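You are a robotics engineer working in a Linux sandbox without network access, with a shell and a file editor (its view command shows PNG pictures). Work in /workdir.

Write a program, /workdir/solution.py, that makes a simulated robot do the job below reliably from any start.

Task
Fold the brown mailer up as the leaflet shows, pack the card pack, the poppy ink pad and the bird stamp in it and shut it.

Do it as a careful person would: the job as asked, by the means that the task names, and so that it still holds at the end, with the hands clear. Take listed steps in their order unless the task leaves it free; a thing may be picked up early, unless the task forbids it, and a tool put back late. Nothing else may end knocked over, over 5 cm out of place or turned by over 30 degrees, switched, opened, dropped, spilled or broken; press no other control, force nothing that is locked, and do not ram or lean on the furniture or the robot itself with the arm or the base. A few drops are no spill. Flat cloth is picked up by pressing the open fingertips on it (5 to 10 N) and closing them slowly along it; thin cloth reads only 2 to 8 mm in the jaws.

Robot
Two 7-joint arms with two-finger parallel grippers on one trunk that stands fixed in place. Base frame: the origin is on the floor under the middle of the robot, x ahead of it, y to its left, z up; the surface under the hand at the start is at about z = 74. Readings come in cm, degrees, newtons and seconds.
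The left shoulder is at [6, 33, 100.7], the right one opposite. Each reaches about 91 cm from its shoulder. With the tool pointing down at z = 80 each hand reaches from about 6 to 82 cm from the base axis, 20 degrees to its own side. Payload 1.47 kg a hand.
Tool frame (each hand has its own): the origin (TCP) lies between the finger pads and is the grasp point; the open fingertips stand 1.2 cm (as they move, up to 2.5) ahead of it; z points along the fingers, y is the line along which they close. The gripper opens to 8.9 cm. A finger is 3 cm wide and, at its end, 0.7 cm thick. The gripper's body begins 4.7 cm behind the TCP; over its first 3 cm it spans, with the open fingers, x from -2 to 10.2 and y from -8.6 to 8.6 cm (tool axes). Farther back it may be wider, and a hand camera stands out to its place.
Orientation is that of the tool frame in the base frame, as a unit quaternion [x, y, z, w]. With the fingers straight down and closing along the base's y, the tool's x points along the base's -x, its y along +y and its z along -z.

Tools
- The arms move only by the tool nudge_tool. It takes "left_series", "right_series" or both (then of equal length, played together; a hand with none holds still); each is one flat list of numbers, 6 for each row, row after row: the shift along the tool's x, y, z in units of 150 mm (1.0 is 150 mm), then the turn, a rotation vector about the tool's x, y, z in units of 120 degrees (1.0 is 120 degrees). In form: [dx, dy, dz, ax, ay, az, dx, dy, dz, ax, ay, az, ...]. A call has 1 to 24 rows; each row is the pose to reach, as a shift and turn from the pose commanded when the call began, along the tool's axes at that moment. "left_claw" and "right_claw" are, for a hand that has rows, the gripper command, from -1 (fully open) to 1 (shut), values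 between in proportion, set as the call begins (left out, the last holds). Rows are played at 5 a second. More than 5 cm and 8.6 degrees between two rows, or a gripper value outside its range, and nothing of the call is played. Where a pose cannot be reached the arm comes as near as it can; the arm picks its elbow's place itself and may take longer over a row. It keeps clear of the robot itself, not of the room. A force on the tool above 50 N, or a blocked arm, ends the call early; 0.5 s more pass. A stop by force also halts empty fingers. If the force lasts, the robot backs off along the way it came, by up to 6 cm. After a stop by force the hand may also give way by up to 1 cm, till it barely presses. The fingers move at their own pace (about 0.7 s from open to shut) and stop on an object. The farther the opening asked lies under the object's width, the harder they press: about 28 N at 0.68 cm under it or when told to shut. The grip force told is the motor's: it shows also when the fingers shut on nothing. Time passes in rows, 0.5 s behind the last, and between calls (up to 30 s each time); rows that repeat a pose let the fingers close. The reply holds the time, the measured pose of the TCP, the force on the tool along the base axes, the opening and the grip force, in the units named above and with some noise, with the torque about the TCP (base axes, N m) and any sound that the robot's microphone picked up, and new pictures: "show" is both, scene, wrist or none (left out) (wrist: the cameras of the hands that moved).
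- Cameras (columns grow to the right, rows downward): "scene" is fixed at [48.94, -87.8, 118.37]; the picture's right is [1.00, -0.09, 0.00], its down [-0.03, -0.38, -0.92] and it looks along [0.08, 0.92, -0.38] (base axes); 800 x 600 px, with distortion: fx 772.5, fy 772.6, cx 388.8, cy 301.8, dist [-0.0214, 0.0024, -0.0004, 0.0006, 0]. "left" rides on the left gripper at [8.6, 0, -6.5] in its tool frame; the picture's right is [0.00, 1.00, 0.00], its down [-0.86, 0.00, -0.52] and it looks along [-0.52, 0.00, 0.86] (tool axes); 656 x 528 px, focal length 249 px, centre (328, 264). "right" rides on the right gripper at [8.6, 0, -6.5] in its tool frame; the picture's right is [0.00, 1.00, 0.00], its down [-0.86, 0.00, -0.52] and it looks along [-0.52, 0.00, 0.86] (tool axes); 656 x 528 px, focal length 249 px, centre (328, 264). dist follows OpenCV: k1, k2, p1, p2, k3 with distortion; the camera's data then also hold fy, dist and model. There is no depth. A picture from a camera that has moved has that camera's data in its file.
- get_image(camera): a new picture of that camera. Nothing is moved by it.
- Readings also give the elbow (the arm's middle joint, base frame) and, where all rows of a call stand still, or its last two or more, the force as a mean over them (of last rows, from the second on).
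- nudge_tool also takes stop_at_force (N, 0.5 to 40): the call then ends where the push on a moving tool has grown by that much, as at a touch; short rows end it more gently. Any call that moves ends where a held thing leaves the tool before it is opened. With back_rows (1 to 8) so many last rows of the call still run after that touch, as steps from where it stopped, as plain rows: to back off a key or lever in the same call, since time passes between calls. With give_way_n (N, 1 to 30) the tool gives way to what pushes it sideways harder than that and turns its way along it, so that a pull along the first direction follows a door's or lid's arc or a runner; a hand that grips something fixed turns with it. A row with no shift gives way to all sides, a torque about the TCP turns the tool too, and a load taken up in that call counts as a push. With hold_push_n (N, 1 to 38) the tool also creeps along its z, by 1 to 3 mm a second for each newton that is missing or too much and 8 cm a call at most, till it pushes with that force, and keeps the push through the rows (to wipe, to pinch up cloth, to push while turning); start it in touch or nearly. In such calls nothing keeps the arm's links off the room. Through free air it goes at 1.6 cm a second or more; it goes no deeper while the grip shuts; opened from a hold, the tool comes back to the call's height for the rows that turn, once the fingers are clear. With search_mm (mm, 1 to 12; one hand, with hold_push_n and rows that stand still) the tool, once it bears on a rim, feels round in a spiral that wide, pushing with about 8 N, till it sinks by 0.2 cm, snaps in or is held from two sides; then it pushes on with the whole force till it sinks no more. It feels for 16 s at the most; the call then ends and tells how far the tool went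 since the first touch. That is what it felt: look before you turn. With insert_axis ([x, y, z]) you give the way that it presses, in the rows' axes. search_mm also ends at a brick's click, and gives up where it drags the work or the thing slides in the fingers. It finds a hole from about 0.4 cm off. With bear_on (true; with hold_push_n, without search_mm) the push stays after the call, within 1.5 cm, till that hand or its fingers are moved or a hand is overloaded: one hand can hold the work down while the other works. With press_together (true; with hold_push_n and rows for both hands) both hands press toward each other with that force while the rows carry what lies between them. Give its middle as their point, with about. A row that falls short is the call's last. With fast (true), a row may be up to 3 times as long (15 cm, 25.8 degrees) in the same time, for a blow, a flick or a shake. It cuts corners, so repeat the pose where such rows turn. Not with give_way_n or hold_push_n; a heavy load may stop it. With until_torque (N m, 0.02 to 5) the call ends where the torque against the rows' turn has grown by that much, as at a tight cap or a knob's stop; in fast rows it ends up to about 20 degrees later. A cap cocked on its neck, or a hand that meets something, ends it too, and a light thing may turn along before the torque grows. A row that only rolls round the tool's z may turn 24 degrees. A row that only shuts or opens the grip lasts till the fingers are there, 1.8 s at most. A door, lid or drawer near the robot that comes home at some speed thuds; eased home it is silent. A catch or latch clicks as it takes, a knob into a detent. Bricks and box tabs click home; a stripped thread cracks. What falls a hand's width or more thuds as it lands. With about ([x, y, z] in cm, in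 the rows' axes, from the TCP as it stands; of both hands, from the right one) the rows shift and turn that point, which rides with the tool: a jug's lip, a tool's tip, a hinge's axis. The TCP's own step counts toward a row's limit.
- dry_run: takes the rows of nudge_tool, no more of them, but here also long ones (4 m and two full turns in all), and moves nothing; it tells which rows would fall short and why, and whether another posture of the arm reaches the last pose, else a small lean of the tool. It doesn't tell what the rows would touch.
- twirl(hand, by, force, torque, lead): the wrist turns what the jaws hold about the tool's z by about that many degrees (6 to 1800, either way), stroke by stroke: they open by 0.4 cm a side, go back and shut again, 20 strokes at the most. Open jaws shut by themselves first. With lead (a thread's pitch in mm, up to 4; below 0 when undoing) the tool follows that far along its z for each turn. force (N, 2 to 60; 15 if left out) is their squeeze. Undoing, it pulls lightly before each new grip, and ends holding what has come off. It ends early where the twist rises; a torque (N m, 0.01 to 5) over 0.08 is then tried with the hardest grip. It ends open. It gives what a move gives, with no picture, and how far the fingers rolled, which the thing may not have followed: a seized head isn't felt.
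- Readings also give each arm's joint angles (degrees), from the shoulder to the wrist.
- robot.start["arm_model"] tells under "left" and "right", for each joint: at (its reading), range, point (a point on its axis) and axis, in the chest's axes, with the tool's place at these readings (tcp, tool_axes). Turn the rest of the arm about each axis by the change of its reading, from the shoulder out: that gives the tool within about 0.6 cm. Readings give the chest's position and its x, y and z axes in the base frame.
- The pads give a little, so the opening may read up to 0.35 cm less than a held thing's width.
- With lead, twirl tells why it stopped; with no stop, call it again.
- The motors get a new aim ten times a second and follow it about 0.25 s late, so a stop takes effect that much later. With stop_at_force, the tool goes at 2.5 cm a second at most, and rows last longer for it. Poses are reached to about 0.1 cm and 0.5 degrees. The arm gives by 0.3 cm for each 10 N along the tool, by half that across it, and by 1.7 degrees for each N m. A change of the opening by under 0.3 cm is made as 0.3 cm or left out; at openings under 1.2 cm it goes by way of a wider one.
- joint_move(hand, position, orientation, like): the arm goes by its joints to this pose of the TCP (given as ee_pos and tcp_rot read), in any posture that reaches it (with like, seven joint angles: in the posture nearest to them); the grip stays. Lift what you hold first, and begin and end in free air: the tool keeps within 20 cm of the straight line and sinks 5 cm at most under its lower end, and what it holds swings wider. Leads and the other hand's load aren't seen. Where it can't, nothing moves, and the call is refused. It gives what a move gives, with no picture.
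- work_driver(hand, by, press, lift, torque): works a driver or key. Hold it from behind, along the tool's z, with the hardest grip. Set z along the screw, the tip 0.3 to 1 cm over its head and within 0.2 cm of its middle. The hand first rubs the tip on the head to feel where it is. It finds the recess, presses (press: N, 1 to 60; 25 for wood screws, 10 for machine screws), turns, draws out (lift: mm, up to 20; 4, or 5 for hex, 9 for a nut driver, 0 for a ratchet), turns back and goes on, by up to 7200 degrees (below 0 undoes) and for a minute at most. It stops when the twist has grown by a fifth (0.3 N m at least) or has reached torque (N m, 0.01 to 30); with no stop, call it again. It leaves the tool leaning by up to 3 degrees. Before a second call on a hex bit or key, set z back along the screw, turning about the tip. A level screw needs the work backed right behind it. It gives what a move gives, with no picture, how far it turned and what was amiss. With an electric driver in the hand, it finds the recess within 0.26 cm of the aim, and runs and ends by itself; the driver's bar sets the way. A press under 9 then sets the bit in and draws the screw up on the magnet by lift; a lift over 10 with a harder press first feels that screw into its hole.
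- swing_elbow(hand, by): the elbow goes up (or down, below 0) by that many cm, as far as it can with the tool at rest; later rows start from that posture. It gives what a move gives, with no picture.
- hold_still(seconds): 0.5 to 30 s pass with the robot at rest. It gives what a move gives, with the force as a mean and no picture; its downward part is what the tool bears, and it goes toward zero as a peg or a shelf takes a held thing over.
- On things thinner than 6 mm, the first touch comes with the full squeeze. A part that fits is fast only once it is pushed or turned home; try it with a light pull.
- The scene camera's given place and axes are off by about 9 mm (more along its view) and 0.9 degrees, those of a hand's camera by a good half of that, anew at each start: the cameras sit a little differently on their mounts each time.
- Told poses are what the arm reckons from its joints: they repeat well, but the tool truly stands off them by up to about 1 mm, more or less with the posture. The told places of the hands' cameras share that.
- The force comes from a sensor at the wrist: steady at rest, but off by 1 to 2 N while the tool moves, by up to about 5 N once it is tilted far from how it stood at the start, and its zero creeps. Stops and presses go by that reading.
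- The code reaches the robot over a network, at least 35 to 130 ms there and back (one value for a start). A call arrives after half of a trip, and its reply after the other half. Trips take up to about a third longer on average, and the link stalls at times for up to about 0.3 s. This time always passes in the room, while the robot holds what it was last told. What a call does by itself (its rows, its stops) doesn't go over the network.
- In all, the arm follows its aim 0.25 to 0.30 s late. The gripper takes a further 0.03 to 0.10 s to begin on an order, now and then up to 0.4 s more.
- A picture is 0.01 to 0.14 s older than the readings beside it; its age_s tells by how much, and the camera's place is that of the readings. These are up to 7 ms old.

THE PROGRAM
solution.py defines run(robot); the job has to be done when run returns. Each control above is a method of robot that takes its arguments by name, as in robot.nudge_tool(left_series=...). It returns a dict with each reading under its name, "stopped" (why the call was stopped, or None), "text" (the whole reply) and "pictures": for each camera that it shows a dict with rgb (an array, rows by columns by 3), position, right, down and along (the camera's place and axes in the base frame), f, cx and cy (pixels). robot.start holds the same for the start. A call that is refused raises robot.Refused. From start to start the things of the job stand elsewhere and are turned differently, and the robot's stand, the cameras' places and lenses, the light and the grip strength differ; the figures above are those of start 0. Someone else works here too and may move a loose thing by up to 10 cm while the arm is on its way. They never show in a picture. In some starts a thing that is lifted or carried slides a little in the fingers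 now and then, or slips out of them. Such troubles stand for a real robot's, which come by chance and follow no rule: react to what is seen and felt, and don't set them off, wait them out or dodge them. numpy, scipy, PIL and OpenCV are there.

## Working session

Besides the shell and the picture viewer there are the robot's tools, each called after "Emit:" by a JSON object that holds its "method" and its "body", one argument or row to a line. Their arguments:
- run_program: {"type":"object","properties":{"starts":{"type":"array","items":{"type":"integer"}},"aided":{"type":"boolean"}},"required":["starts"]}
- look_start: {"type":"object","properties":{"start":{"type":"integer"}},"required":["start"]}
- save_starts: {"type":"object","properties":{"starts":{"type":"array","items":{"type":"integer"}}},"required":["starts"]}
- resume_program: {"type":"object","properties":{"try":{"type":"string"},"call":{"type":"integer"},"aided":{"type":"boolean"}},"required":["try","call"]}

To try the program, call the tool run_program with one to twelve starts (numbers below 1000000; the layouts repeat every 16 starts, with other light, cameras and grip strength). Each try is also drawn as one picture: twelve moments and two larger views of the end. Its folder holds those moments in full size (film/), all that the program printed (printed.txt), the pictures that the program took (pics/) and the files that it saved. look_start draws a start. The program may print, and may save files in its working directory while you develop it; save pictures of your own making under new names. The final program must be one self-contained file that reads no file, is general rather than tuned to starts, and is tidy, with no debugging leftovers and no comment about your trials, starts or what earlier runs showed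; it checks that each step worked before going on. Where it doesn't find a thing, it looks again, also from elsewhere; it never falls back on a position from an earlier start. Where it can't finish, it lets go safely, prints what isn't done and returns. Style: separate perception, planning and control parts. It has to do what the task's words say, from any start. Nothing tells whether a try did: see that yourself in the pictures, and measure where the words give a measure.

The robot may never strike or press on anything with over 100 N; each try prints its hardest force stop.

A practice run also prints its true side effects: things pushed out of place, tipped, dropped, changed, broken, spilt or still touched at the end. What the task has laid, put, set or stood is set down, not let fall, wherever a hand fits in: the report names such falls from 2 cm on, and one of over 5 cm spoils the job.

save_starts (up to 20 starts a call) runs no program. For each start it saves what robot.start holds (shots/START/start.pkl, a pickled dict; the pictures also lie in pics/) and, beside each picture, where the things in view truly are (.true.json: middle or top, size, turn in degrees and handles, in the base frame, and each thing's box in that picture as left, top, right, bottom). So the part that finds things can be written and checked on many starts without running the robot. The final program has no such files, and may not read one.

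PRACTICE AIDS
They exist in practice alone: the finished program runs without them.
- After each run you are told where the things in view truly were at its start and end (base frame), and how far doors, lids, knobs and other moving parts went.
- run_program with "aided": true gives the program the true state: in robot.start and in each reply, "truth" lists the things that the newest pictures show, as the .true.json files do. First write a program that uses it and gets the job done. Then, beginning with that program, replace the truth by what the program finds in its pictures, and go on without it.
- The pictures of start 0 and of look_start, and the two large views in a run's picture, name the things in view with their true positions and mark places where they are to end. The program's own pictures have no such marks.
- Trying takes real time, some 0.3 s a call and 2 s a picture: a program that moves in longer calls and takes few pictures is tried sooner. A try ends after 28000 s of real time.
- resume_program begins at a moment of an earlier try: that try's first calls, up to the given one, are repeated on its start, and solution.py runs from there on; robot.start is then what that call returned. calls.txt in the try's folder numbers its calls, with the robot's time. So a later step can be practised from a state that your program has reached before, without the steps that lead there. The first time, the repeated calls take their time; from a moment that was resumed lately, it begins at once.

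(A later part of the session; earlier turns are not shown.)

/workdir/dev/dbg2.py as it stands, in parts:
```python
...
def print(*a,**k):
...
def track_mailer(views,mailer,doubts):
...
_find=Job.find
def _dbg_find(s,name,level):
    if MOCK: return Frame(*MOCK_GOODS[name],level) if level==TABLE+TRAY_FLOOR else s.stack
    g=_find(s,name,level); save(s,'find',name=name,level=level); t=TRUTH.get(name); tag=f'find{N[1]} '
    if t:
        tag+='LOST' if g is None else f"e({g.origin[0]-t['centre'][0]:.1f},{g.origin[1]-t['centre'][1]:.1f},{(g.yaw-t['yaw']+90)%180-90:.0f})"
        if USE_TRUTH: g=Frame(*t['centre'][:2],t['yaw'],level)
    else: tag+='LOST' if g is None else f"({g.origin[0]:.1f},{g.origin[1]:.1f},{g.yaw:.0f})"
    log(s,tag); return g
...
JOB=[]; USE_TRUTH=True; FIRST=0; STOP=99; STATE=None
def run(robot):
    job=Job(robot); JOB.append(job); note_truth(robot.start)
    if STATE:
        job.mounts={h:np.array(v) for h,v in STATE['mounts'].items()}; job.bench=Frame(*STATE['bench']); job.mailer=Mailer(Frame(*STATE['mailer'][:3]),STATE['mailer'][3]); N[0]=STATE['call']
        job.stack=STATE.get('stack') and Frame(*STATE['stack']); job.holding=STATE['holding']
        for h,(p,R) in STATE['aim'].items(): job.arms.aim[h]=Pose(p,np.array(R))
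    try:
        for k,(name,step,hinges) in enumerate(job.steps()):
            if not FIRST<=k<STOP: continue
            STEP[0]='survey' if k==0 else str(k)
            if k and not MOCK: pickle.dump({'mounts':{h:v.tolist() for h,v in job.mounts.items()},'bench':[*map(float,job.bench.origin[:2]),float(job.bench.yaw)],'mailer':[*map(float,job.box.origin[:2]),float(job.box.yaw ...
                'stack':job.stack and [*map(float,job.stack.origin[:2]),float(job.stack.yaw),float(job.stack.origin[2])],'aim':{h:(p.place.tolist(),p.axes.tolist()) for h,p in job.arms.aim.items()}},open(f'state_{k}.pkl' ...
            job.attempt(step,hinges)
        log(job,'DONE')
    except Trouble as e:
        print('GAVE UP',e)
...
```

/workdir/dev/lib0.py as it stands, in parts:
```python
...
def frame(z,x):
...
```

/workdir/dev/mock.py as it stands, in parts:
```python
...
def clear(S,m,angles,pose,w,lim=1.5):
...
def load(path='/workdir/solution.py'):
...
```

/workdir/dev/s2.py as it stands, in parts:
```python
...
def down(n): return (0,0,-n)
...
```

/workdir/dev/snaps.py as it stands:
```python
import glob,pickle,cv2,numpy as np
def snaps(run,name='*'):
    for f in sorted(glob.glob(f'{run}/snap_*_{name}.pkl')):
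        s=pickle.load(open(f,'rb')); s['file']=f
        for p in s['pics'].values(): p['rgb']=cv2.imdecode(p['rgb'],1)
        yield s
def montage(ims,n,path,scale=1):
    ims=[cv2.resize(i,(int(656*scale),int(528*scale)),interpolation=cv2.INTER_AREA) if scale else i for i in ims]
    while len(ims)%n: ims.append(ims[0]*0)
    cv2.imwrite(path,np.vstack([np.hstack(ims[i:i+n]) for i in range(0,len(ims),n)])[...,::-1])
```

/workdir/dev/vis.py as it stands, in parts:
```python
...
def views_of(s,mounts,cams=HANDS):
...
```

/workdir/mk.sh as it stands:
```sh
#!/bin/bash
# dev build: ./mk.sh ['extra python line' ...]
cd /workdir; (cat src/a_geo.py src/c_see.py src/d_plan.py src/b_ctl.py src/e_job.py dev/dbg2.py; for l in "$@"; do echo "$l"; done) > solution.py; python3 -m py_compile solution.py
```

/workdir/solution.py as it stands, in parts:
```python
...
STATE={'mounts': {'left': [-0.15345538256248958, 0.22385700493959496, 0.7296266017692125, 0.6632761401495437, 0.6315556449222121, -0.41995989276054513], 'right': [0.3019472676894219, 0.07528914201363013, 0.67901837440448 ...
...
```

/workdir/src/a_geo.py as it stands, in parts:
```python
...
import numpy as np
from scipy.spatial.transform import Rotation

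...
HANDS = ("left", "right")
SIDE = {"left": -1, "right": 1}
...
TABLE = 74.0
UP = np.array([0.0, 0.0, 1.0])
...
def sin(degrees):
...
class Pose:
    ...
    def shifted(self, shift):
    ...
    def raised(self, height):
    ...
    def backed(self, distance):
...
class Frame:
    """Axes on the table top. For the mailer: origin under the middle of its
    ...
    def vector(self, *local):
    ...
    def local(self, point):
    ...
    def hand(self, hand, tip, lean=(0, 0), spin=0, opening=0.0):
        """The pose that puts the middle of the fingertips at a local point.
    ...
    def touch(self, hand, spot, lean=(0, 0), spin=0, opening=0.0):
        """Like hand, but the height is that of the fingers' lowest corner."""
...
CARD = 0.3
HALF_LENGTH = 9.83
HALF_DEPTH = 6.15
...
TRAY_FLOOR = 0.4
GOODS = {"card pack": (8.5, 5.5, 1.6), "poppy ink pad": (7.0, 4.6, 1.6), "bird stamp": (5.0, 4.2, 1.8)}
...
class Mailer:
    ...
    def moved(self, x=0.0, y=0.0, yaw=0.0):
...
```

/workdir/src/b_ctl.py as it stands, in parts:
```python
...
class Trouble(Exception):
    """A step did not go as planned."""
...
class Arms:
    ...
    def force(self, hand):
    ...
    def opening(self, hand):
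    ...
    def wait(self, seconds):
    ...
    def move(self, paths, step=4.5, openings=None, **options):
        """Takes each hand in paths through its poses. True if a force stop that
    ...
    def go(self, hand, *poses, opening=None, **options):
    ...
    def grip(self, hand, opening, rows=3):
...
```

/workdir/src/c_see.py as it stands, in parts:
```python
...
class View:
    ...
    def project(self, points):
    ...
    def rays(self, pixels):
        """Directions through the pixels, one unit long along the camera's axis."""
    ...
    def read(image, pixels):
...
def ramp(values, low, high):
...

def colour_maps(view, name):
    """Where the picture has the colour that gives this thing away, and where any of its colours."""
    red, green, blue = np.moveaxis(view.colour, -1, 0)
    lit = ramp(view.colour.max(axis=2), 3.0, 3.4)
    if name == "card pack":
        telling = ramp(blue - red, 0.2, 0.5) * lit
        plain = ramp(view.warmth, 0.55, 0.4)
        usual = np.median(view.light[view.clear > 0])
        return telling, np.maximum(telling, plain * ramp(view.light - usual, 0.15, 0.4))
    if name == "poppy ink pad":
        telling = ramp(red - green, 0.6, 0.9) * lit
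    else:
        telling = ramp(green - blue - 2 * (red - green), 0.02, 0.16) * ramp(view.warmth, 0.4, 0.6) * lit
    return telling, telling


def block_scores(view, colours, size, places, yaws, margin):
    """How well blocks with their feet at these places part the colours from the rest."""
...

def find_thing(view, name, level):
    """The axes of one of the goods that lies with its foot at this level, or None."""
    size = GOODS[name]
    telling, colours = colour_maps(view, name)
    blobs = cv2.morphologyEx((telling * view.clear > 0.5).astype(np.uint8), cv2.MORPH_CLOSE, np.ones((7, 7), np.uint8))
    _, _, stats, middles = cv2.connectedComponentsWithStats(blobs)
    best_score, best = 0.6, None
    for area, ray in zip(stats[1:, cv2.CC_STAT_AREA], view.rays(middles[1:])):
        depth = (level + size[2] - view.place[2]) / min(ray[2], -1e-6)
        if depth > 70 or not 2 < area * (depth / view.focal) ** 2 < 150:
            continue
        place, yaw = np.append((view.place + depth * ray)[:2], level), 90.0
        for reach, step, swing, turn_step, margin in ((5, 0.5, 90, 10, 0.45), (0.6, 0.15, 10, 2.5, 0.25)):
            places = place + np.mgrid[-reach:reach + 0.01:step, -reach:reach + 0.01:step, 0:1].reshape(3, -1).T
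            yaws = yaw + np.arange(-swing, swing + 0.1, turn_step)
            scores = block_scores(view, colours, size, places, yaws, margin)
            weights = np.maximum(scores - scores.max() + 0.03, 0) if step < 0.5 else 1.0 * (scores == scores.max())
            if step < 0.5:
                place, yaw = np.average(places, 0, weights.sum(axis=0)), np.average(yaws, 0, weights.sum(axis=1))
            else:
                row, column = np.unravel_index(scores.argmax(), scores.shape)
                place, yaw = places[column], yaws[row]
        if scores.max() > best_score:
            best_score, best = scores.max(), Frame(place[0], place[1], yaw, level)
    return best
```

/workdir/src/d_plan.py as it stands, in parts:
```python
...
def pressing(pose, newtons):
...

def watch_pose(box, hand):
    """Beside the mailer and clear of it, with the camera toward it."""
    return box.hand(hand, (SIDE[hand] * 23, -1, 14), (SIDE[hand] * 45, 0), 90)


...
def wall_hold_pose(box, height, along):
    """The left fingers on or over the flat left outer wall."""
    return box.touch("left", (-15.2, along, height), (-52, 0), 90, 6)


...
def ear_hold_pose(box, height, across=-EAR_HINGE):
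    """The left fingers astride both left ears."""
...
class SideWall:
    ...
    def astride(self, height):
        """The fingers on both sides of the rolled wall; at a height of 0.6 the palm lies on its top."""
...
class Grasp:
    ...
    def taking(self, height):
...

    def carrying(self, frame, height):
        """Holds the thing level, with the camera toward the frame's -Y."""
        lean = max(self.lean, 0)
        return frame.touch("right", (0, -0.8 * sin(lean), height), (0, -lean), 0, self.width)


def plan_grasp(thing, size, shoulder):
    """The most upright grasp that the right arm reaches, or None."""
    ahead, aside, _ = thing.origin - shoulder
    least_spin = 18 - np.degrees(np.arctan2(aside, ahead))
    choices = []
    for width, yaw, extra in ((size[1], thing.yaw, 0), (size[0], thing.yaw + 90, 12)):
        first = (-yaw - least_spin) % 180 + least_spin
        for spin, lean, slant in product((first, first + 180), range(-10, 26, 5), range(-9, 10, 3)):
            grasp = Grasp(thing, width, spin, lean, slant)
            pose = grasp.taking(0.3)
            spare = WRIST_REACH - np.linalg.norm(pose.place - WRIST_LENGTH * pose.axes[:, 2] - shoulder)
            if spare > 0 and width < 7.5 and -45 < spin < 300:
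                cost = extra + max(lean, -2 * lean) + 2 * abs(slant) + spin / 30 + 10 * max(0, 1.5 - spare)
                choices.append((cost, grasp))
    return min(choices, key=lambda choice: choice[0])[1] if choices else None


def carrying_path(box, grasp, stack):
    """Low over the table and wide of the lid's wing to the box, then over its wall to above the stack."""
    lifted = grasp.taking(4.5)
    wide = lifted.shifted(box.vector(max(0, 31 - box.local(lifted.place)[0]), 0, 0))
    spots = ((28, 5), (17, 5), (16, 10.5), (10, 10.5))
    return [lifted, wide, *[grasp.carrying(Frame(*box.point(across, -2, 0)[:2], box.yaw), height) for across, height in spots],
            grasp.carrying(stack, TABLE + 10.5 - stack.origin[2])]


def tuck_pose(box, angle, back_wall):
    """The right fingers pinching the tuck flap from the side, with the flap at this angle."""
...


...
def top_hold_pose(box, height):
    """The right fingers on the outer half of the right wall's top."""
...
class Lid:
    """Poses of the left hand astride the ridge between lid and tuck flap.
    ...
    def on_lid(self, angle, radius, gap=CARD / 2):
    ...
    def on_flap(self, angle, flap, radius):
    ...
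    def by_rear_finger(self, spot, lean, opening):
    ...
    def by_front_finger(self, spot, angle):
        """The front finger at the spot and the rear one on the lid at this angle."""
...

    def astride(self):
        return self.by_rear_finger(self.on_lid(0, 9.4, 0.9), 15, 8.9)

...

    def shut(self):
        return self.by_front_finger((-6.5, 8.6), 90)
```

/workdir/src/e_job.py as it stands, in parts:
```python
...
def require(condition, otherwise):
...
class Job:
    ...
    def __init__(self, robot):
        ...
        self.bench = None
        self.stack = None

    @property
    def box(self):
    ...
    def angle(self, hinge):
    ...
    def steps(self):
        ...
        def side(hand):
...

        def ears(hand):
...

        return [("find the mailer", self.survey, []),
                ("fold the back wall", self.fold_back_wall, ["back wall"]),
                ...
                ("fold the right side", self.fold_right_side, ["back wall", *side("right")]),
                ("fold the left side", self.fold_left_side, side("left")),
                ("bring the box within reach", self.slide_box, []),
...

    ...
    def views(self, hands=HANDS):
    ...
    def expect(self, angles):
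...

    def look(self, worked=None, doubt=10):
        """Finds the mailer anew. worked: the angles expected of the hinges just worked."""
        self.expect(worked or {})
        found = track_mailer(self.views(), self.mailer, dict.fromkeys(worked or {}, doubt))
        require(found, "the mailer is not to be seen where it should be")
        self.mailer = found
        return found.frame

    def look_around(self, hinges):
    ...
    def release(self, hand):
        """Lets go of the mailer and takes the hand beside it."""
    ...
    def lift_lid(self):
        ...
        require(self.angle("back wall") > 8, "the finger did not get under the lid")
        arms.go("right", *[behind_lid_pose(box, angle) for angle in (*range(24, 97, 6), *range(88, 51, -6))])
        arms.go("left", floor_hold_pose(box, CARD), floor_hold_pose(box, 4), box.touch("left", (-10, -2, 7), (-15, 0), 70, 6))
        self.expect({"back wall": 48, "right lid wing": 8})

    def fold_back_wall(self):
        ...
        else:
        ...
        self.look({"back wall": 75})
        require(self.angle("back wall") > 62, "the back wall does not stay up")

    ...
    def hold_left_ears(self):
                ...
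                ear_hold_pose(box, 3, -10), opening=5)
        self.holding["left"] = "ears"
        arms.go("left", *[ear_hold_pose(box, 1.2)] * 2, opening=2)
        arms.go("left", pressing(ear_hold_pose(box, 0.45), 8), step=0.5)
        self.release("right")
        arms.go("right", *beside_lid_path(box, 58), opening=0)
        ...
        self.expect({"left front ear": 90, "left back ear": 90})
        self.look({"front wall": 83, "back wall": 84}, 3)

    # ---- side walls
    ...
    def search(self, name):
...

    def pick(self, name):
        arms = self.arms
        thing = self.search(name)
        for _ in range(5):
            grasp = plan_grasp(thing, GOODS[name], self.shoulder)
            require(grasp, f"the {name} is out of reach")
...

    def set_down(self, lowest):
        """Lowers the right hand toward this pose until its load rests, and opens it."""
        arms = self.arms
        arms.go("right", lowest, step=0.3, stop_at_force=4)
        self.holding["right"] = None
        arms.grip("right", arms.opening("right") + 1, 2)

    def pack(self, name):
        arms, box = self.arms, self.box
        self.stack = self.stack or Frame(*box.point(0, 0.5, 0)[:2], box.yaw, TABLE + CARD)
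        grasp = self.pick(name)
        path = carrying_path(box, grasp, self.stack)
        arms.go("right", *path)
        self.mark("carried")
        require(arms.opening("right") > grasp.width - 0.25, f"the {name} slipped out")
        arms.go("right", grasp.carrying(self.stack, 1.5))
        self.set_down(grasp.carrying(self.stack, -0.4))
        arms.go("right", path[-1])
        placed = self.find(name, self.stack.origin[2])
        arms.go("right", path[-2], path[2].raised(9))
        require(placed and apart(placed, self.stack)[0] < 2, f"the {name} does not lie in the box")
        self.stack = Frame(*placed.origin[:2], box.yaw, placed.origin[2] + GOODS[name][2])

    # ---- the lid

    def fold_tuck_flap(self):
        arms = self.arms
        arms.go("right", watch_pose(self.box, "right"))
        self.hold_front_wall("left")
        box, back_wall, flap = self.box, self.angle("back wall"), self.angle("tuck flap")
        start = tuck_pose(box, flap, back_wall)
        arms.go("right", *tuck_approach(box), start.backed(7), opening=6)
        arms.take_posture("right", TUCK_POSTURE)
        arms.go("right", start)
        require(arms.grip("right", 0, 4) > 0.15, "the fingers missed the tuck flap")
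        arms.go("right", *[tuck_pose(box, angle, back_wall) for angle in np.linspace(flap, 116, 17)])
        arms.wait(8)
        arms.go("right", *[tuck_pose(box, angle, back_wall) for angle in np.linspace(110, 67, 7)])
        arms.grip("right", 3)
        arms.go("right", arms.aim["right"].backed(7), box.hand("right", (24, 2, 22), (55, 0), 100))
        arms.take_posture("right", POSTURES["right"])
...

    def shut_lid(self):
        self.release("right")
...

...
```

View /workdir/v/m.png

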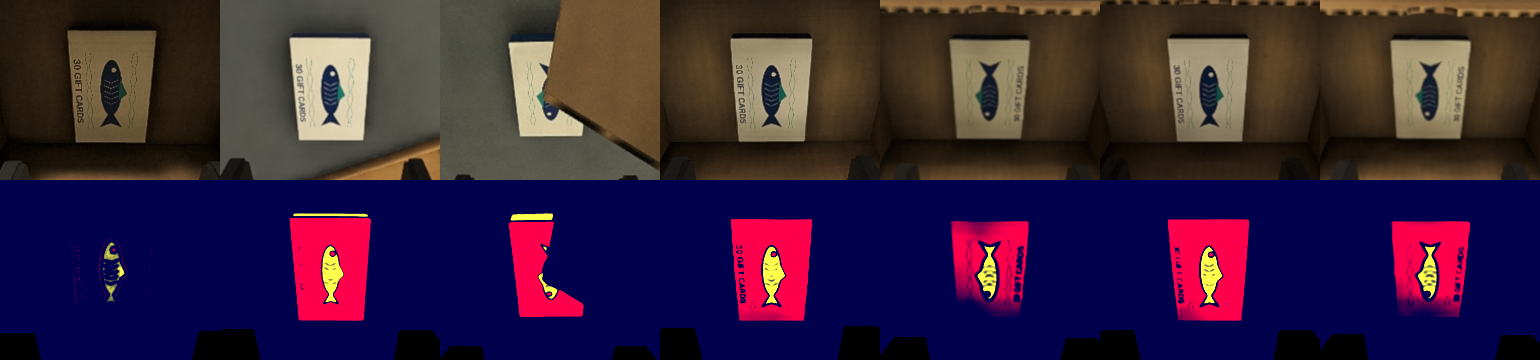

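```bash
cd /workdir && mkdir -p dev/src_048 && cp src/* dev/src_048/ && python3 - <<'E'
import re
def sub(f,a,b):
    s=open(f).read(); assert s.count(a)==1,(f,a,s.count(a)); open(f,'w').write(s.replace(a,b))
C='src/c_see.py'; D='src/d_plan.py'; J='src/e_job.py'; B='src/b_ctl.py'
sub(C,'''def colour_maps(view, name):''','''def surroundings(image):
    """The median of a wide window round each pixel."""
    return cv2.resize(median_filter(image[4::8, 4::8], 25), image.shape[::-1])


def colour_maps(view, name):''')
sub('src/a_geo.py','from scipy.spatial','from scipy.ndimage import median_filter\nfrom scipy.spatial')
sub(C,'''        plain = ramp(view.warmth, 0.55, 0.4)
        usual = np.median(view.light[view.clear > 0])
        return telling, np.maximum(telling, plain * ramp(view.light - usual, 0.15, 0.4))
''','''        plain = np.maximum(ramp(view.warmth, 0.55, 0.4), ramp(surroundings(view.warmth) - view.warmth, 0.15, 0.3))
        return telling, np.maximum(telling, plain * ramp(view.light - surroundings(view.light), 0.1, 0.35))
''')
sub(C,"lit = ramp(view.colour.max(axis=2), 3.0, 3.4)","lit = ramp(view.colour.max(axis=2), 2.7, 3.1)")
s=open(C).read(); i=s.index('def find_thing')
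s=s[:i]+'''def best_block(view, colours, size, guess, reach, swing):
    """The score and the axes of the block that fits best within this many cm and degrees of the guess."""
    steps = np.linspace(-reach, reach, 9 if reach < 1 else 21)
    places = guess.origin + np.array([(x, y, 0) for x, y in product(steps, steps)])
    yaws = guess.yaw + np.linspace(-swing, swing, 9 if reach < 1 else 19)
    scores = block_scores(view, colours, size, places, yaws, 0.25 if reach < 1 else 0.45)
    weights = np.maximum(scores - scores.max() + (0.03 if reach < 1 else 1e-6), 0)
    place = np.average(places, 0, weights.sum(axis=0))
    return scores.max(), Frame(place[0], place[1], np.average(yaws, 0, weights.sum(axis=1)), place[2])
'''*0+'''def block_guesses(view, colours, size, guess, shifts, turns, margin):
    """Scores, places and yaws of blocks that are shifted and turned from the guess."""
    places = guess.origin + np.array([(x, y, 0) for x, y in product(shifts, shifts)])
    return block_scores(view, colours, size, places, guess.yaw + turns, margin), places, guess.yaw + turns


def fit_block(view, colours, size, spot):
    """How well a block near this spot fits the colours, and its axes."""
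    guess = Frame(spot[0], spot[1], 0, spot[2])
    scores, places, yaws = block_guesses(view, colours, size, guess, np.linspace(-5, 5, 21), np.arange(0, 180, 10), 0.45)
    turn, shift = np.unravel_index(scores.argmax(), scores.shape)
    guess = Frame(*places[shift, :2], yaws[turn], spot[2])
    scores, places, yaws = block_guesses(view, colours, size, guess, np.linspace(-0.6, 0.6, 9), np.linspace(-10, 10, 9), 0.25)
    weights = np.maximum(scores - scores.max() + 0.03, 0)
    place, yaw = np.average(places, 0, weights.sum(axis=0)), np.average(yaws, 0, weights.sum(axis=1))
    return scores.max(), Frame(*place[:2], yaw, spot[2])


def find_thing(view, name, level, least=0.6):
    """The axes of one of the goods that lies with its foot at this level, or None."""
    size = GOODS[name]
    telling, colours = colour_maps(view, name)
    blobs = cv2.morphologyEx((telling * view.clear > 0.5).astype(np.uint8), cv2.MORPH_CLOSE, np.ones((7, 7), np.uint8))
    _, _, stats, middles = cv2.connectedComponentsWithStats(blobs)
    fits = [(least, None)]
    for area, ray in zip(stats[1:, cv2.CC_STAT_AREA], view.rays(middles[1:])):
        depth = (level + size[2] - view.place[2]) / min(ray[2], -1e-6)
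        if depth < 70 and 2 < area * (depth / view.focal) ** 2 < 150:
            fits.append(fit_block(view, colours, size, view.place + depth * ray - size[2] * UP))
    return max(fits, key=lambda fit: fit[0])[1]
'''
open(C,'w').write(s)
E
cat > dev/tfind.py <<'E'
exec(open('/workdir/dev/vis.py').read())
_fb=fit_block; SC=[]
def fit_block(*a):
    r=_fb(*a); SC.append(r); return r
rows=[]
for run in sorted(glob.glob(sys.argv[1])):
  for s in snaps(run,'find'):
    if 'right' not in s['pics']: continue
    v=views_of(s,s['mounts'],['right'])[0]
    for name in GOODS:
        t=s['truth'].get(name)
        if not t or name not in s['seen']: continue
        lev=t['centre'][2]-GOODS[name][2]/2
        SC.clear(); g=find_thing(v,name,lev,0.2)
        c=np.array(t['centre']); px,d=v.project(c); vis=30<px[0]<626 and 30<px[1]<498 and v.read(v.clear,px[None])[0]>.9
        good=[sc for sc,f in SC if np.linalg.norm(f.origin[:2]-c[:2])<1.5]; bad=[sc for sc,f in SC if np.linalg.norm(f.origin[:2]-c[:2])>=1.5]
        inbox=c[1]>4
        e=np.linalg.norm(g.origin[:2]-c[:2]) if g else 99
        rows.append((name,inbox,name==s['name'],vis,max(good,default=0),max(bad,default=0),e,abs((g.yaw-t['yaw']+90)%180-90) if g else 99,s['file']))
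for name in GOODS:
    for ib in (False,True):
        R=[r for r in rows if r[0]==name and r[1]==ib and r[3] and r[2]]
        if R: print(name,'box' if ib else 'tray',len(R),'good',np.sort([r[4] for r in R])[:8].round(2),'err',np.sort([r[6] for r in R if r[4]>.6])[-3:].round(2),'yaw',np.sort([r[7] for r in R if r[4]>.6])[-3:].round(0))
    print('   worst false',[(round(r[5],2),r[8][5:30]) for r in sorted([r for r in rows if r[0]==name],key=lambda r:-r[5])[:4]])
    print('   worst true',[(round(r[4],2),r[8][5:30]) for r in sorted([r for r in rows if r[0]==name and r[3] and r[2]],key=lambda r:r[4])[:4]])
E
python3 dev/tfind.py 'runs/04[28]_start*'
```

```text
card pack tray 17 good [0.   0.76 0.77 0.79 0.81 0.83 0.89 0.92] err [0.25 0.28 0.29] yaw [0. 0. 1.]
card pack box 10 good [0.   0.   0.   0.68 0.75 0.75 0.75 0.75] err [0.24 0.26 0.28] yaw [1. 1. 1.]
   worst false [(np.float32(0.53), '048_start9/snap_47_find.p'), (0, '042_start0/snap_24_find.p'), (0, '042_start0/snap_25_find.p'), (0, '042_start0/snap_26_find.p')]
   worst true [(0, '042_start0/snap_26_find.p'), (0, '042_start13/snap_25_find.'), (0, '042_start7/snap_29_find.p'), (0, '048_start9/snap_45_find.p')]
poppy ink pad tray 13 good [0.8  0.82 0.84 0.85 0.87 0.93 0.93 0.95] err [0.15 0.16 0.18] yaw [1. 1. 2.]
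poppy ink pad box 5 good [0.66 0.75 0.78 0.81 0.86] err [0.21 0.21 0.23] yaw [0. 1. 2.]
   worst false [(np.float32(0.54), '048_start9/snap_34_find.p'), (np.float32(0.53), '048_start9/snap_44_find.p'), (np.float32(0.52), '048_start9/snap_48_find.p'), (np.float32(0.48), '042_start9/snap_29_find.p')]
   worst true [(np.float32(0.66), '042_start13/snap_28_find.'), (np.float32(0.75), '042_start9/snap_28_find.p'), (np.float32(0.78), '042_start15/snap_28_find.'), (np.float32(0.8), '042_start1/snap_29_find.p')]
bird stamp tray 14 good [0.75 0.75 0.8  0.8  0.81 0.86 0.86 0.86] err [0.21 0.22 0.23] yaw [1. 1. 2.]
bird stamp box 5 good [0.48 0.67 0.67 0.7  0.83] err [0.43 0.45 0.49] yaw [88. 90. 90.]
   worst false [(np.float32(0.59), '042_start0/snap_28_find.p'), (np.float32(0.59), '048_start1/snap_24_find.p'), (np.float32(0.57), '042_start1/snap_24_find.p'), (np.float32(0.56), '042_start1/snap_25_find.p')]
   worst true [(np.float32(0.48), '042_start0/snap_32_find.p'), (np.float32(0.67), '048_start1/snap_31_find.p'), (np.float32(0.67), '042_start9/snap_33_find.p'), (np.float32(0.7), '042_start15/snap_31_find.')]
```

```bash
cd /workdir && cat > /tmp/t.py <<'E'
exec(open('/workdir/dev/vis.py').read())
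ims=[]
for f,name in (('042_start0/snap_26','card pack'),('042_start13/snap_25','card pack'),('042_start7/snap_29','card pack'),('048_start9/snap_45','card pack'),('042_start0/snap_28','bird stamp'),('048_start1/snap_24','bird stamp')):
    s=pickle.load(open(f'runs/{f}_find.pkl','rb')); p=s['pics']['right']; p['rgb']=cv2.imdecode(p['rgb'],1)
    v=views_of(s,s['mounts'],['right'])[0]; t=s['truth'][name]; tell,col=colour_maps(v,name)
    print(f,t['centre'],t['tilt'],s['level'])
    ims.append(p['rgb']); ims.append((np.dstack([col,tell,v.clear*.3])*255).astype(np.uint8))
montage(ims,4,'v/m.png',.5)
E
python3 /tmp/t.py
```

```text
042_start0/snap_26 [50.1, 14.7, 75.1] 0 74.3
042_start13/snap_25 [50.7, 14.9, 74.8] 0 74.3
042_start7/snap_29 [55.1, -13.1, 75.2] 0 74.4
048_start9/snap_45 [50.3, 15.1, 75.1] 0 74.4
042_start0/snap_28 [53.6, -18.8, 75.3] 0 74.4
048_start1/snap_24 [55.3, -26.7, 75.3] 0 74.4
```

View /workdir/v/m.png

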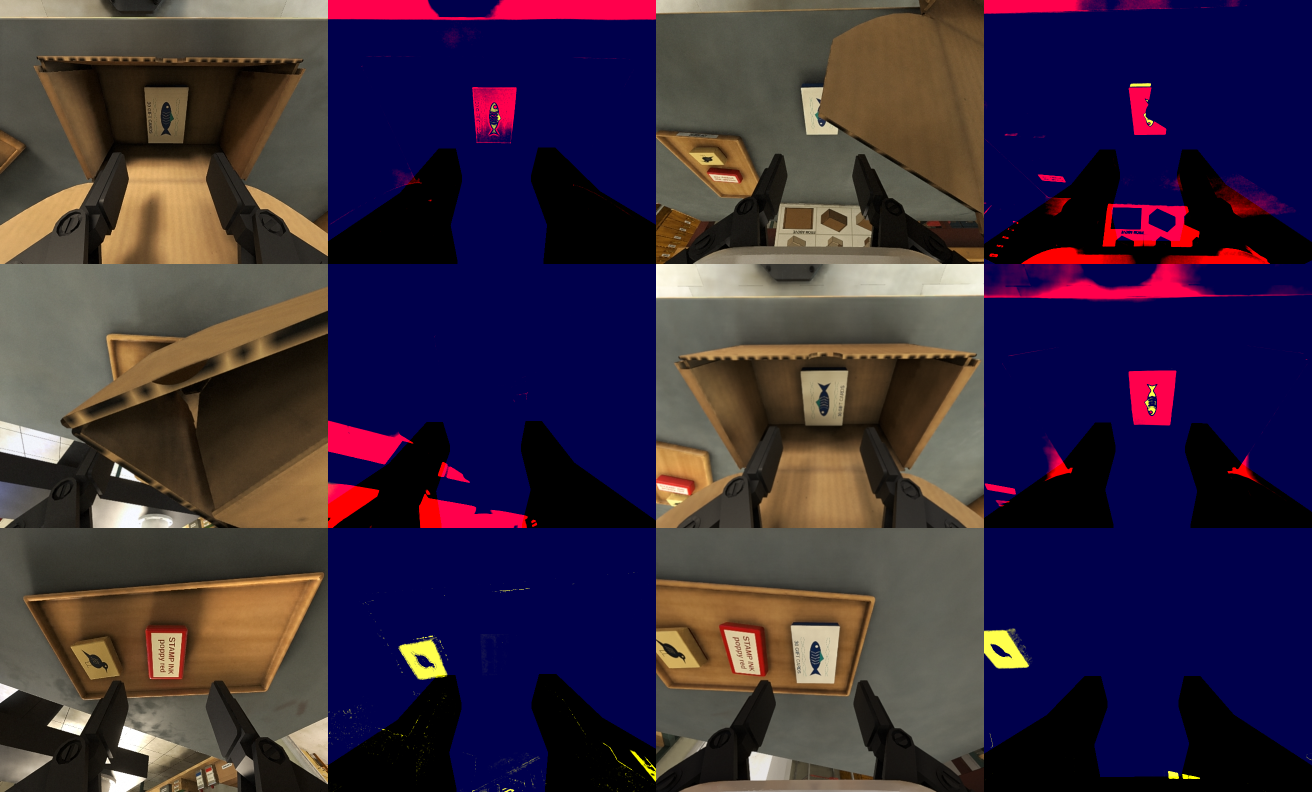

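```bash
cd /workdir && cat > dev/ed.py <<'E'
C='src/c_see.py'; D='src/d_plan.py'; J='src/e_job.py'; B='src/b_ctl.py'; G='src/a_geo.py'; DBG='dev/dbg2.py'
def sub(f,a,b):
    s=open(f).read(); assert s.count(a)==1,(f,a,s.count(a)); open(f,'w').write(s.replace(a,b))
def between(f,a,b,new):
    s=open(f).read(); assert s.count(a)==1,(f,a,s.count(a)); i=s.index(a); j=s.index(b,i+1) if b else len(s); open(f,'w').write(s[:i]+new+s[j:])
E
python3 - <<'E'
exec(open('dev/ed.py').read())
sub(C,'and 2 < area','and 1 < area')
# plan
sub(D,'(-15.2, along, height)','(-15.9, along, height)')
sub(D,'''def watch_pose(box, hand):
    """Beside the mailer and clear of it, with the camera toward it."""
    return box.hand(hand, (SIDE[hand] * 23, -1, 14), (SIDE[hand] * 45, 0), 90)
''','''def watch_pose(box, hand, along=-1):
    """Beside the mailer and clear of it, with the camera toward it."""
    return box.hand(hand, (SIDE[hand] * 23, along, 14), (SIDE[hand] * 45, 0), 90)
''')
between(D,'def carrying_path','def tuck_pose','''def lies_within(box, thing):
    across, along, _ = np.abs(box.local(thing.origin))
    return across < HALF_LENGTH - 2 and along < HALF_DEPTH - 1.5


def carrying_path(box, grasp):
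    """Low over the table and wide of the lid's wing to the box, then over its wall to above its middle."""
    lifted = grasp.taking(4.5)
    wide = lifted.shifted(box.vector(max(0, 31 - box.local(lifted.place)[0]), 0, 0))
    spots = ((28, -2, 5), (17, -2, 5), (16, -2, 10.5), (10, -2, 10.5), (0, 0.3, 10.5))
    return [lifted, wide, *[grasp.carrying(box, spot) for spot in spots]]


def peering_path(box):
    """From beside the box to above it."""
    return [box.hand("right", spot) for spot in ((20, -2, 16), (10, -2, 11.5), (0, 0.3, 11))]


''')
between(D,'    def carrying(self','def plan_grasp','''    def carrying(self, box, spot):
        """Holds the thing level with its foot at this spot, the camera toward the box's front."""
        lean = max(self.lean, 0)
        return box.touch("right", np.add(spot, (0, -0.8 * sin(lean), 0.3)), (0, -lean), 0, self.width)


''')
between(D,'    def astride(self):\n        return self.by_rear','    def shut(self)','''    def astride(self, angle, gap=CARD / 2, opening=8.9):
        """The rear finger behind the lid at this angle and the front one beyond and above the flap."""
        return self.by_rear_finger(self.on_lid(angle, 9.4, gap), 15 + angle / 3, opening)

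    def steering_path(self):
        """Brings the flap's edge in behind the front wall as the lid comes down."""
        spots = ((self.on_flap(40, 72, 4.4), 40), (self.on_flap(45, 92, 5), 45), (self.on_flap(50, 105, 5.75), 50),
                 ((-5.05, 8.7), 53), ((-4.95, 8.5), 56), ((-4.95, 8.4), 60), ((-5.5, 8.4), 66), ((-5.9, 8.45), 71),
                 ((-6.2, 8.5), 76), ((-6.35, 8.55), 81), ((-6.5, 8.6), 86))
        return [self.by_front_finger(spot, angle) for spot, angle in spots]

''')
# job
sub(J,'''        self.stack = None

    @property''','''        self.stack_height = CARD

    @property''')
between(J,'''        return [("find the mailer"''','''                ("fold the left side"''','''        walls = ["back wall", "front wall"]
        return [("find the mailer", self.survey, []),
                ("fold the back wall", self.fold_back_wall, walls[:1]),
                ("fold the front wall", self.fold_front_wall, walls),
                *[(f"fold the {hand} ears", partial(self.fold_ears, hand), walls + ears(hand)) for hand in ("right", "left")],
                ("fold the right side", self.fold_right_side, walls + side("right")),
''')
sub(J,'''        self.mailer = found
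        return found.frame
''','''        for hand in HANDS:
            if self.holding[hand] == "front wall":
                off_wall = found.frame.local(self.arms.pose(hand).place)[1] + HALF_DEPTH
                found = found.moved(*found.frame.vector(0, off_wall, 0)[:2])
        self.mailer = found
        return found.frame
''')
sub(J,'*range(88, 51, -6))','*range(88, 39, -6))')
sub(J,'self.expect({"back wall": 48, "right lid wing": 8})','self.look({"back wall": 45, "right lid wing": 8}, 6)')
sub(J,'require(self.angle("back wall") > 62, "the back wall does not stay up")','require(62 < self.angle("back wall") < 92, "the back wall does not stand upright")')
sub(J,'''        self.holding["left"] = "ears"
        arms.go("left", *[ear_hold_pose(box, 1.2)] * 2, opening=2)
        arms.go("left", pressing(ear_hold_pose(box, 0.45), 8), step=0.5)
''','''        self.holding["left"] = "ears"
        arms.go("left", ear_hold_pose(box, 1.2, -10))
        arms.go("left", pressing(ear_hold_pose(box, 0.3, -10), 10), step=0.5)
''')
sub(J,'''        self.look({"front wall": 83, "back wall": 84}, 3)
''','''        self.look({"front wall": 83, "back wall": 82}, 4)
        require(self.angle("back wall") > 79, "the fingers missed the left back ear")
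''')
between(J,'    def set_down(self','    # ---- the lid','''    def set_down(self, lowest):
        """Lowers the right hand toward this pose until its load rests, and opens it."""
        arms = self.arms
        arms.go("right", lowest, step=0.3, stop_at_force=4)
        self.holding["right"] = None
        arms.grip("right", arms.opening("right") + 1, 2)

    def carry_in(self, grasp):
        """Takes what the right hand holds into the box. False if it slips out on the way."""
        arms, box = self.arms, self.box
        path = carrying_path(box, grasp)
        for poses in (path, [grasp.carrying(box, (0, 0.3, self.stack_height + 1.2))]):
            arms.go("right", *poses)
            self.mark("carried")
            held = arms.opening("right") > grasp.width - 0.25
            if not held:
                self.holding["right"] = None
                break
        else:
            self.set_down(grasp.carrying(box, (0, 0.3, CARD - 0.7)))
        arms.go("right", path[-1])
        return held

    def seen_in_box(self, name):
        view = self.views(["right"])[0]
        things = [find_thing(view, name, TABLE + height, 0.45) for height in (CARD, self.stack_height)]
        return any(thing and lies_within(self.box, thing) for thing in things)

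    def pack(self, name):
        """Stacks one of the goods in the middle of the box; if it slips out on the way, fetches it again."""
        arms = self.arms
        for _ in range(4):
            self.look()
            grasp = self.pick(name)
            packed = self.carry_in(grasp) or self.seen_in_box(name)
            arms.go("right", *peering_path(self.box)[1::-1])
            if packed:
                self.stack_height += GOODS[name][2]
                return
        raise Trouble(f"the {name} keeps slipping out")

''')
between(J,'    def shut_lid(self)','def run(robot)','''    def tuck_lid_in(self, lid):
        """The left hand tips the lid forward and steers the flap in behind the front wall."""
        arms, first = self.arms, np.clip(self.angle("lid") - 3, 0, 35)
        start = lid.astride(first, 0.9)
        arms.go("left", start.backed(7), start, *[lid.astride(angle) for angle in np.linspace(first, 35, 8)], opening=8.9)
        arms.go("left", *[lid.astride(37, opening=Lid.OPENING)] * 4, opening=Lid.OPENING)
        for pose in lid.steering_path():
            arms.go("left", pose, step=0.5)
            self.mark("steer")
            require(np.linalg.norm(arms.force("left")) < 13, "the tuck flap does not go in")

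    def shut_lid(self):
        self.release("right")
        arms, box = self.arms, self.look()
        lid, beside = Lid(box), box.hand("right", (17, -2, 14), (32, 0), 180)
        arms.go("right", beside, top_hold_pose(box, 3), top_hold_pose(box, 0.7), opening=0)
        arms.go("right", pressing(top_hold_pose(box, 0), 20), step=0.6)
        arms.go("left", box.hand("left", (-18, -2, 27), (-10, 0), 200), opening=Lid.OPENING)
        if self.angle("lid") < 65:
            self.tuck_lid_in(lid)
        else:
            arms.go("left", lid.shut().raised(12), lid.shut().raised(5))
        arms.go("left", pressing(lid.shut(), 20), step=0.5)
        self.mark("pressed")
        arms.wait(20)
        arms.go("left", lid.shut().raised(2), step=0.5)
        arms.move({"left": [lid.shut().raised(10), box.hand("left", (-18, -2, 20), (-20, 0), 200), watch_pose(box, "left", 10)],
                   "right": [top_hold_pose(box, 3), beside, watch_pose(box, "right", 10)]})
        arms.wait(5)
        self.expect({"tuck flap": 90, "left lid wing": 90, "right lid wing": 90})
        self.look({"lid": 75}, 10)
        require(self.angle("lid") + self.angle("back wall") > 172, "the lid is not shut")


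''')
sub(DBG,"job.stack=STATE.get('stack') and Frame(*STATE['stack']);","job.stack_height=STATE.get('stack_height',CARD);")
sub(DBG,"'stack':job.stack and [*map(float,job.stack.origin[:2]),float(job.stack.yaw),float(job.stack.origin[2])],","'stack_height':job.stack_height,")
sub(DBG,"if level==TABLE+TRAY_FLOOR else s.stack","")
E
cat dev/mock2.py | head -60; grep -n "def carrying" -A4 dev/src_048/d_plan.py | head -8
```

```text
"""python3 dev/mock2.py start edge : kinematic run of the whole job"""
import sys; sys.path.insert(0,'/workdir/dev'); sys.path.insert(0,'/workdir')
from mock import *
from util import truth
S=load(); start=int(sys.argv[1]); edge=float(sys.argv[2]); T=truth(start); t=T['brown mailer']; quiet=len(sys.argv)>3
M=Mock([*t['centre'][:2],t['yaw']],start); st=pickle.load(open(f'/workdir/shots/{start}/start.pkl','rb')); M.start.update({k:st[k] for k in ('chest position','arm_model')})
S['MOCK_GOODS']={n:(*T[n]['centre'][:2],T[n]['yaw']) for n in S['GOODS']}
def log(job,tag):
    bad=any(W[0]<8 or W[2]<2.5 or W[3]>35 for h,W in M.worst.items() if h in M.moved) or M.hh<2 or M.aa<2
    if bad or not quiet: print(f"{S['STEP'][0]}:{tag:10s} t{M.t:.0f}",*[f"|{h[0]} lim{W[0]:.0f}(J{W[1]}) sv{W[2]:.1f} dq{W[3]:.0f} {S['r0'](M.q[h])}" for h,W in M.worst.items() if h in M.moved],f'hh{M.hh:.0f} aa{M.aa:.0f}')
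    M.reset()
S['log']=log; S['require']=lambda c,o: None
def survey(job):
    for h,p in S['survey_poses'](54,15)[0].items(): job.arms.take_posture(h,S['POSTURES'][h],p)
    for P in S['survey_poses'](*np.clip(t['centre'][:2],(50,12),(56,24)))[1:]: job.arms.move({h:[p] for h,p in P.items()},openings={'left':0,'right':0}); log(job,'sv')
    job.mailer=S['Mailer'](S['Frame'](*t['centre'][:2],t['yaw'])); job.bench=S['Frame'](edge,15,-90)
S['Job'].survey=survey
g=S['Arms'].grip
S['Arms'].grip=lambda s,h,o,rows=3: g(s,h,o,rows)+.4
S['Arms'].push_down=lambda s,h,d,m: None
_lock=S['Job'].lock_side
S['Job'].lock_side=lambda s,h,c: _lock(s,h,-9)
chk=M.check; PTS={}; WORST={}
def check():
    chk(); job=S['JOB'][0]
    if S['STEP'][0] in ('8','9','10'):
        if not PTS: PTS.update(card_pts(S,job.box,job.mailer.angles,1.5))
        for n,p in PTS.items():
            if np.linalg.norm(M.cmd['right'][0][:2]-job.box.origin[:2])<11: continue
            d=dist_pts(*M.cmd['right'],M.w['right'],p); k=S['STEP'][0]
            if d.min()<WORST.get(k,(99,))[0]: WORST[k]=(round(float(d.min()),1),n,PART[d.argmin()],S['r0'](job.box.local(M.cmd['right'][0])))
M.check=check
S['run'](M); print(start,'t',round(M.t),WORST)
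232:    def carrying(self, frame, height):
233-        """Holds the thing level, with the camera toward the frame's -Y."""
234-        lean = max(self.lean, 0)
235-        return frame.touch("right", (0, -0.8 * sin(lean), height), (0, -lean), 0, self.width)
236-
--
255:def carrying_path(box, grasp, stack):
256-    """Low over the table and wide of the lid's wing to the box, then over its wall to above the stack."""
```

```bash
cd /workdir && python3 - <<'E'
exec(open('dev/ed.py').read())
between(J,'    def pack(self, name):','    # ---- the lid','''    def fetch(self, name, thing):
        """True if the thing has come into the box."""
        grasp = self.pick(name, thing)
        self.look(hands=["left"])
        packed = self.carry_in(grasp) or self.seen_in_box(name)
        self.arms.go("right", *peering_path(self.box)[1::-1])
        return packed

    def pack(self, name):
        """Stacks one of the goods in the middle of the box; if it slips out on the way, fetches it again."""
        for _ in range(4):
            thing = self.search(name)
            if lies_within(self.box, thing) or self.fetch(name, thing):
                self.stack_height += GOODS[name][2]
                return
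        raise Trouble(f"the {name} keeps slipping out")

''')
sub(J,'''    def pick(self, name):
        arms = self.arms
        thing = self.search(name)
''','''    def pick(self, name, thing):
        arms = self.arms
''')
sub(J,'def look(self, worked=None, doubt=10):','def look(self, worked=None, doubt=10, hands=HANDS):')
sub(J,'track_mailer(self.views(), self.mailer','track_mailer(self.views(hands), self.mailer')
sub(J,'*peering_path(self.box)[1::-1])','*leaving_box_path(self.box))')
between(D,'def peering_path','def tuck_pose','''def leaving_box_path(box):
    return [box.hand("right", spot) for spot in ((10, -2, 11.5), (20, -2, 16))]


''')
E
cat >> dev/mock2.py <<'E'
E
sed -i "s/^S\['Arms'\].push_down=/S['Arms'].opening=lambda s,h: s.reply[h+'_width']+(.4 if S['STEP'][0] in ('8','9','10') else 0)\nS['Arms'].push_down=/; s/^S\['Arms'\].grip=.*/S['Arms'].grip=lambda s,h,o,rows=3: g(s,h,o,rows)+(0 if S['STEP'][0] in ('8','9','10') else .4)/" dev/mock2.py
./mk.sh 'USE_TRUTH=False'; for a in "0 39.25" "1 44.2" "9 39.25" "13 44.2"; do python3 dev/mock2.py $a q 2>&1 | tail -12 | cut -c1-260; done
```

```text
0 t 446 {'8': (3.1, 'right outer wall', 'fing2', '[17 -2 7]'), '9': (3.2, 'right wall top', 'fing', '[13 -2 13]'), '10': (3.2, 'right wall top', 'fing', '[13 -2 13]')}
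1 t 439 {'8': (3.1, 'right outer wall', 'fing2', '[17 -2 7]'), '9': (3.2, 'right wall top', 'fing', '[13 -2 13]'), '10': (3.2, 'right wall top', 'fing', '[13 -2 13]')}
9 t 441 {'8': (3.1, 'right outer wall', 'fing2', '[17 -2 7]'), '9': (3.2, 'right wall top', 'fing', '[13 -2 13]'), '10': (2.6, 'right inner wall', 'fing', '[13 -3 13]')}
13 t 446 {'8': (2.6, 'right lid wing', 'cam', '[29 6 8]'), '9': (2.9, 'right lid wing', 'cam', '[30 10 7]'), '10': (-1.3, 'right lid wing', 'cam', '[24 6 5]')}
```

```bash
cd /workdir && python3 - <<'E'
exec(open('dev/ed.py').read())
sub(D,'''def plan_grasp(thing, size, shoulder):
    """The most upright grasp that the right arm reaches, or None."""''','''def plan_grasp(thing, size, shoulder, box):
    """The most upright grasp that the right arm reaches with its camera clear of the box, or None."""''')
sub(D,'''            if spare > 0 and width < 7.5 and -45 < spin < 300:
                cost = extra + max(lean, -2 * lean) + 2 * abs(slant) + spin / 30 + 10 * max(0, 1.5 - spare)
''','''            across, along, _ = box.local(pose.place + pose.axes @ (10, 0, -8))
            crowding = max(0, min(20 - across, 13 - abs(along - 1)))
            if spare > 0 and width < 7.5 and -45 < spin < 300:
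                cost = (extra + max(lean, -2 * lean) + 2 * abs(slant) + spin / 30 + 10 * max(0, 1.5 - spare)
                        + 20 * crowding)
''')
s=open(J).read(); s=s.replace('GOODS[name], self.shoulder)','GOODS[name], self.shoulder, self.box)'); open(J,'w').write(s)
E
./mk.sh 'USE_TRUTH=False'; for s in 0 1 2 3 4 5 6 7 8 9 10 11 12 13 14 15; do for e in 39.25 44.2; do (python3 dev/mock2.py $s $e q 2>&1 | tail -4 | cut -c1-200 | sed "s/^/$e /; s/right //g" > /tmp/mk_${s}_$e.txt) & done; [ $((s%4)) = 3 ] && wait; done; wait; cat /tmp/mk_*.txt | python3 -c "
import sys,re
for l in sys.stdin:
    v=[float(x) for x in re.findall(r'\((-?[\d.]+),',l)]
    if not v or min(v)<2: print(l,end='')"
```

```text
39.25 11:look       t347 |l lim34(J4) sv10.9 dq8 [97 -52 -103 147 -34 30 -68] |r lim35(J5) sv1.1 dq12 [-10 5 16 123 63 64 -110] hh7 aa28
39.25 5 t 443 {'8': (1.5, 'lid wing', 'fing2', '[23 5 10]'), '9': (2.7, 'lid wing', 'cam', '[30 3 7]'), '10': (3.2, 'wall top', 'fing', '[13 -2 13]')}
```

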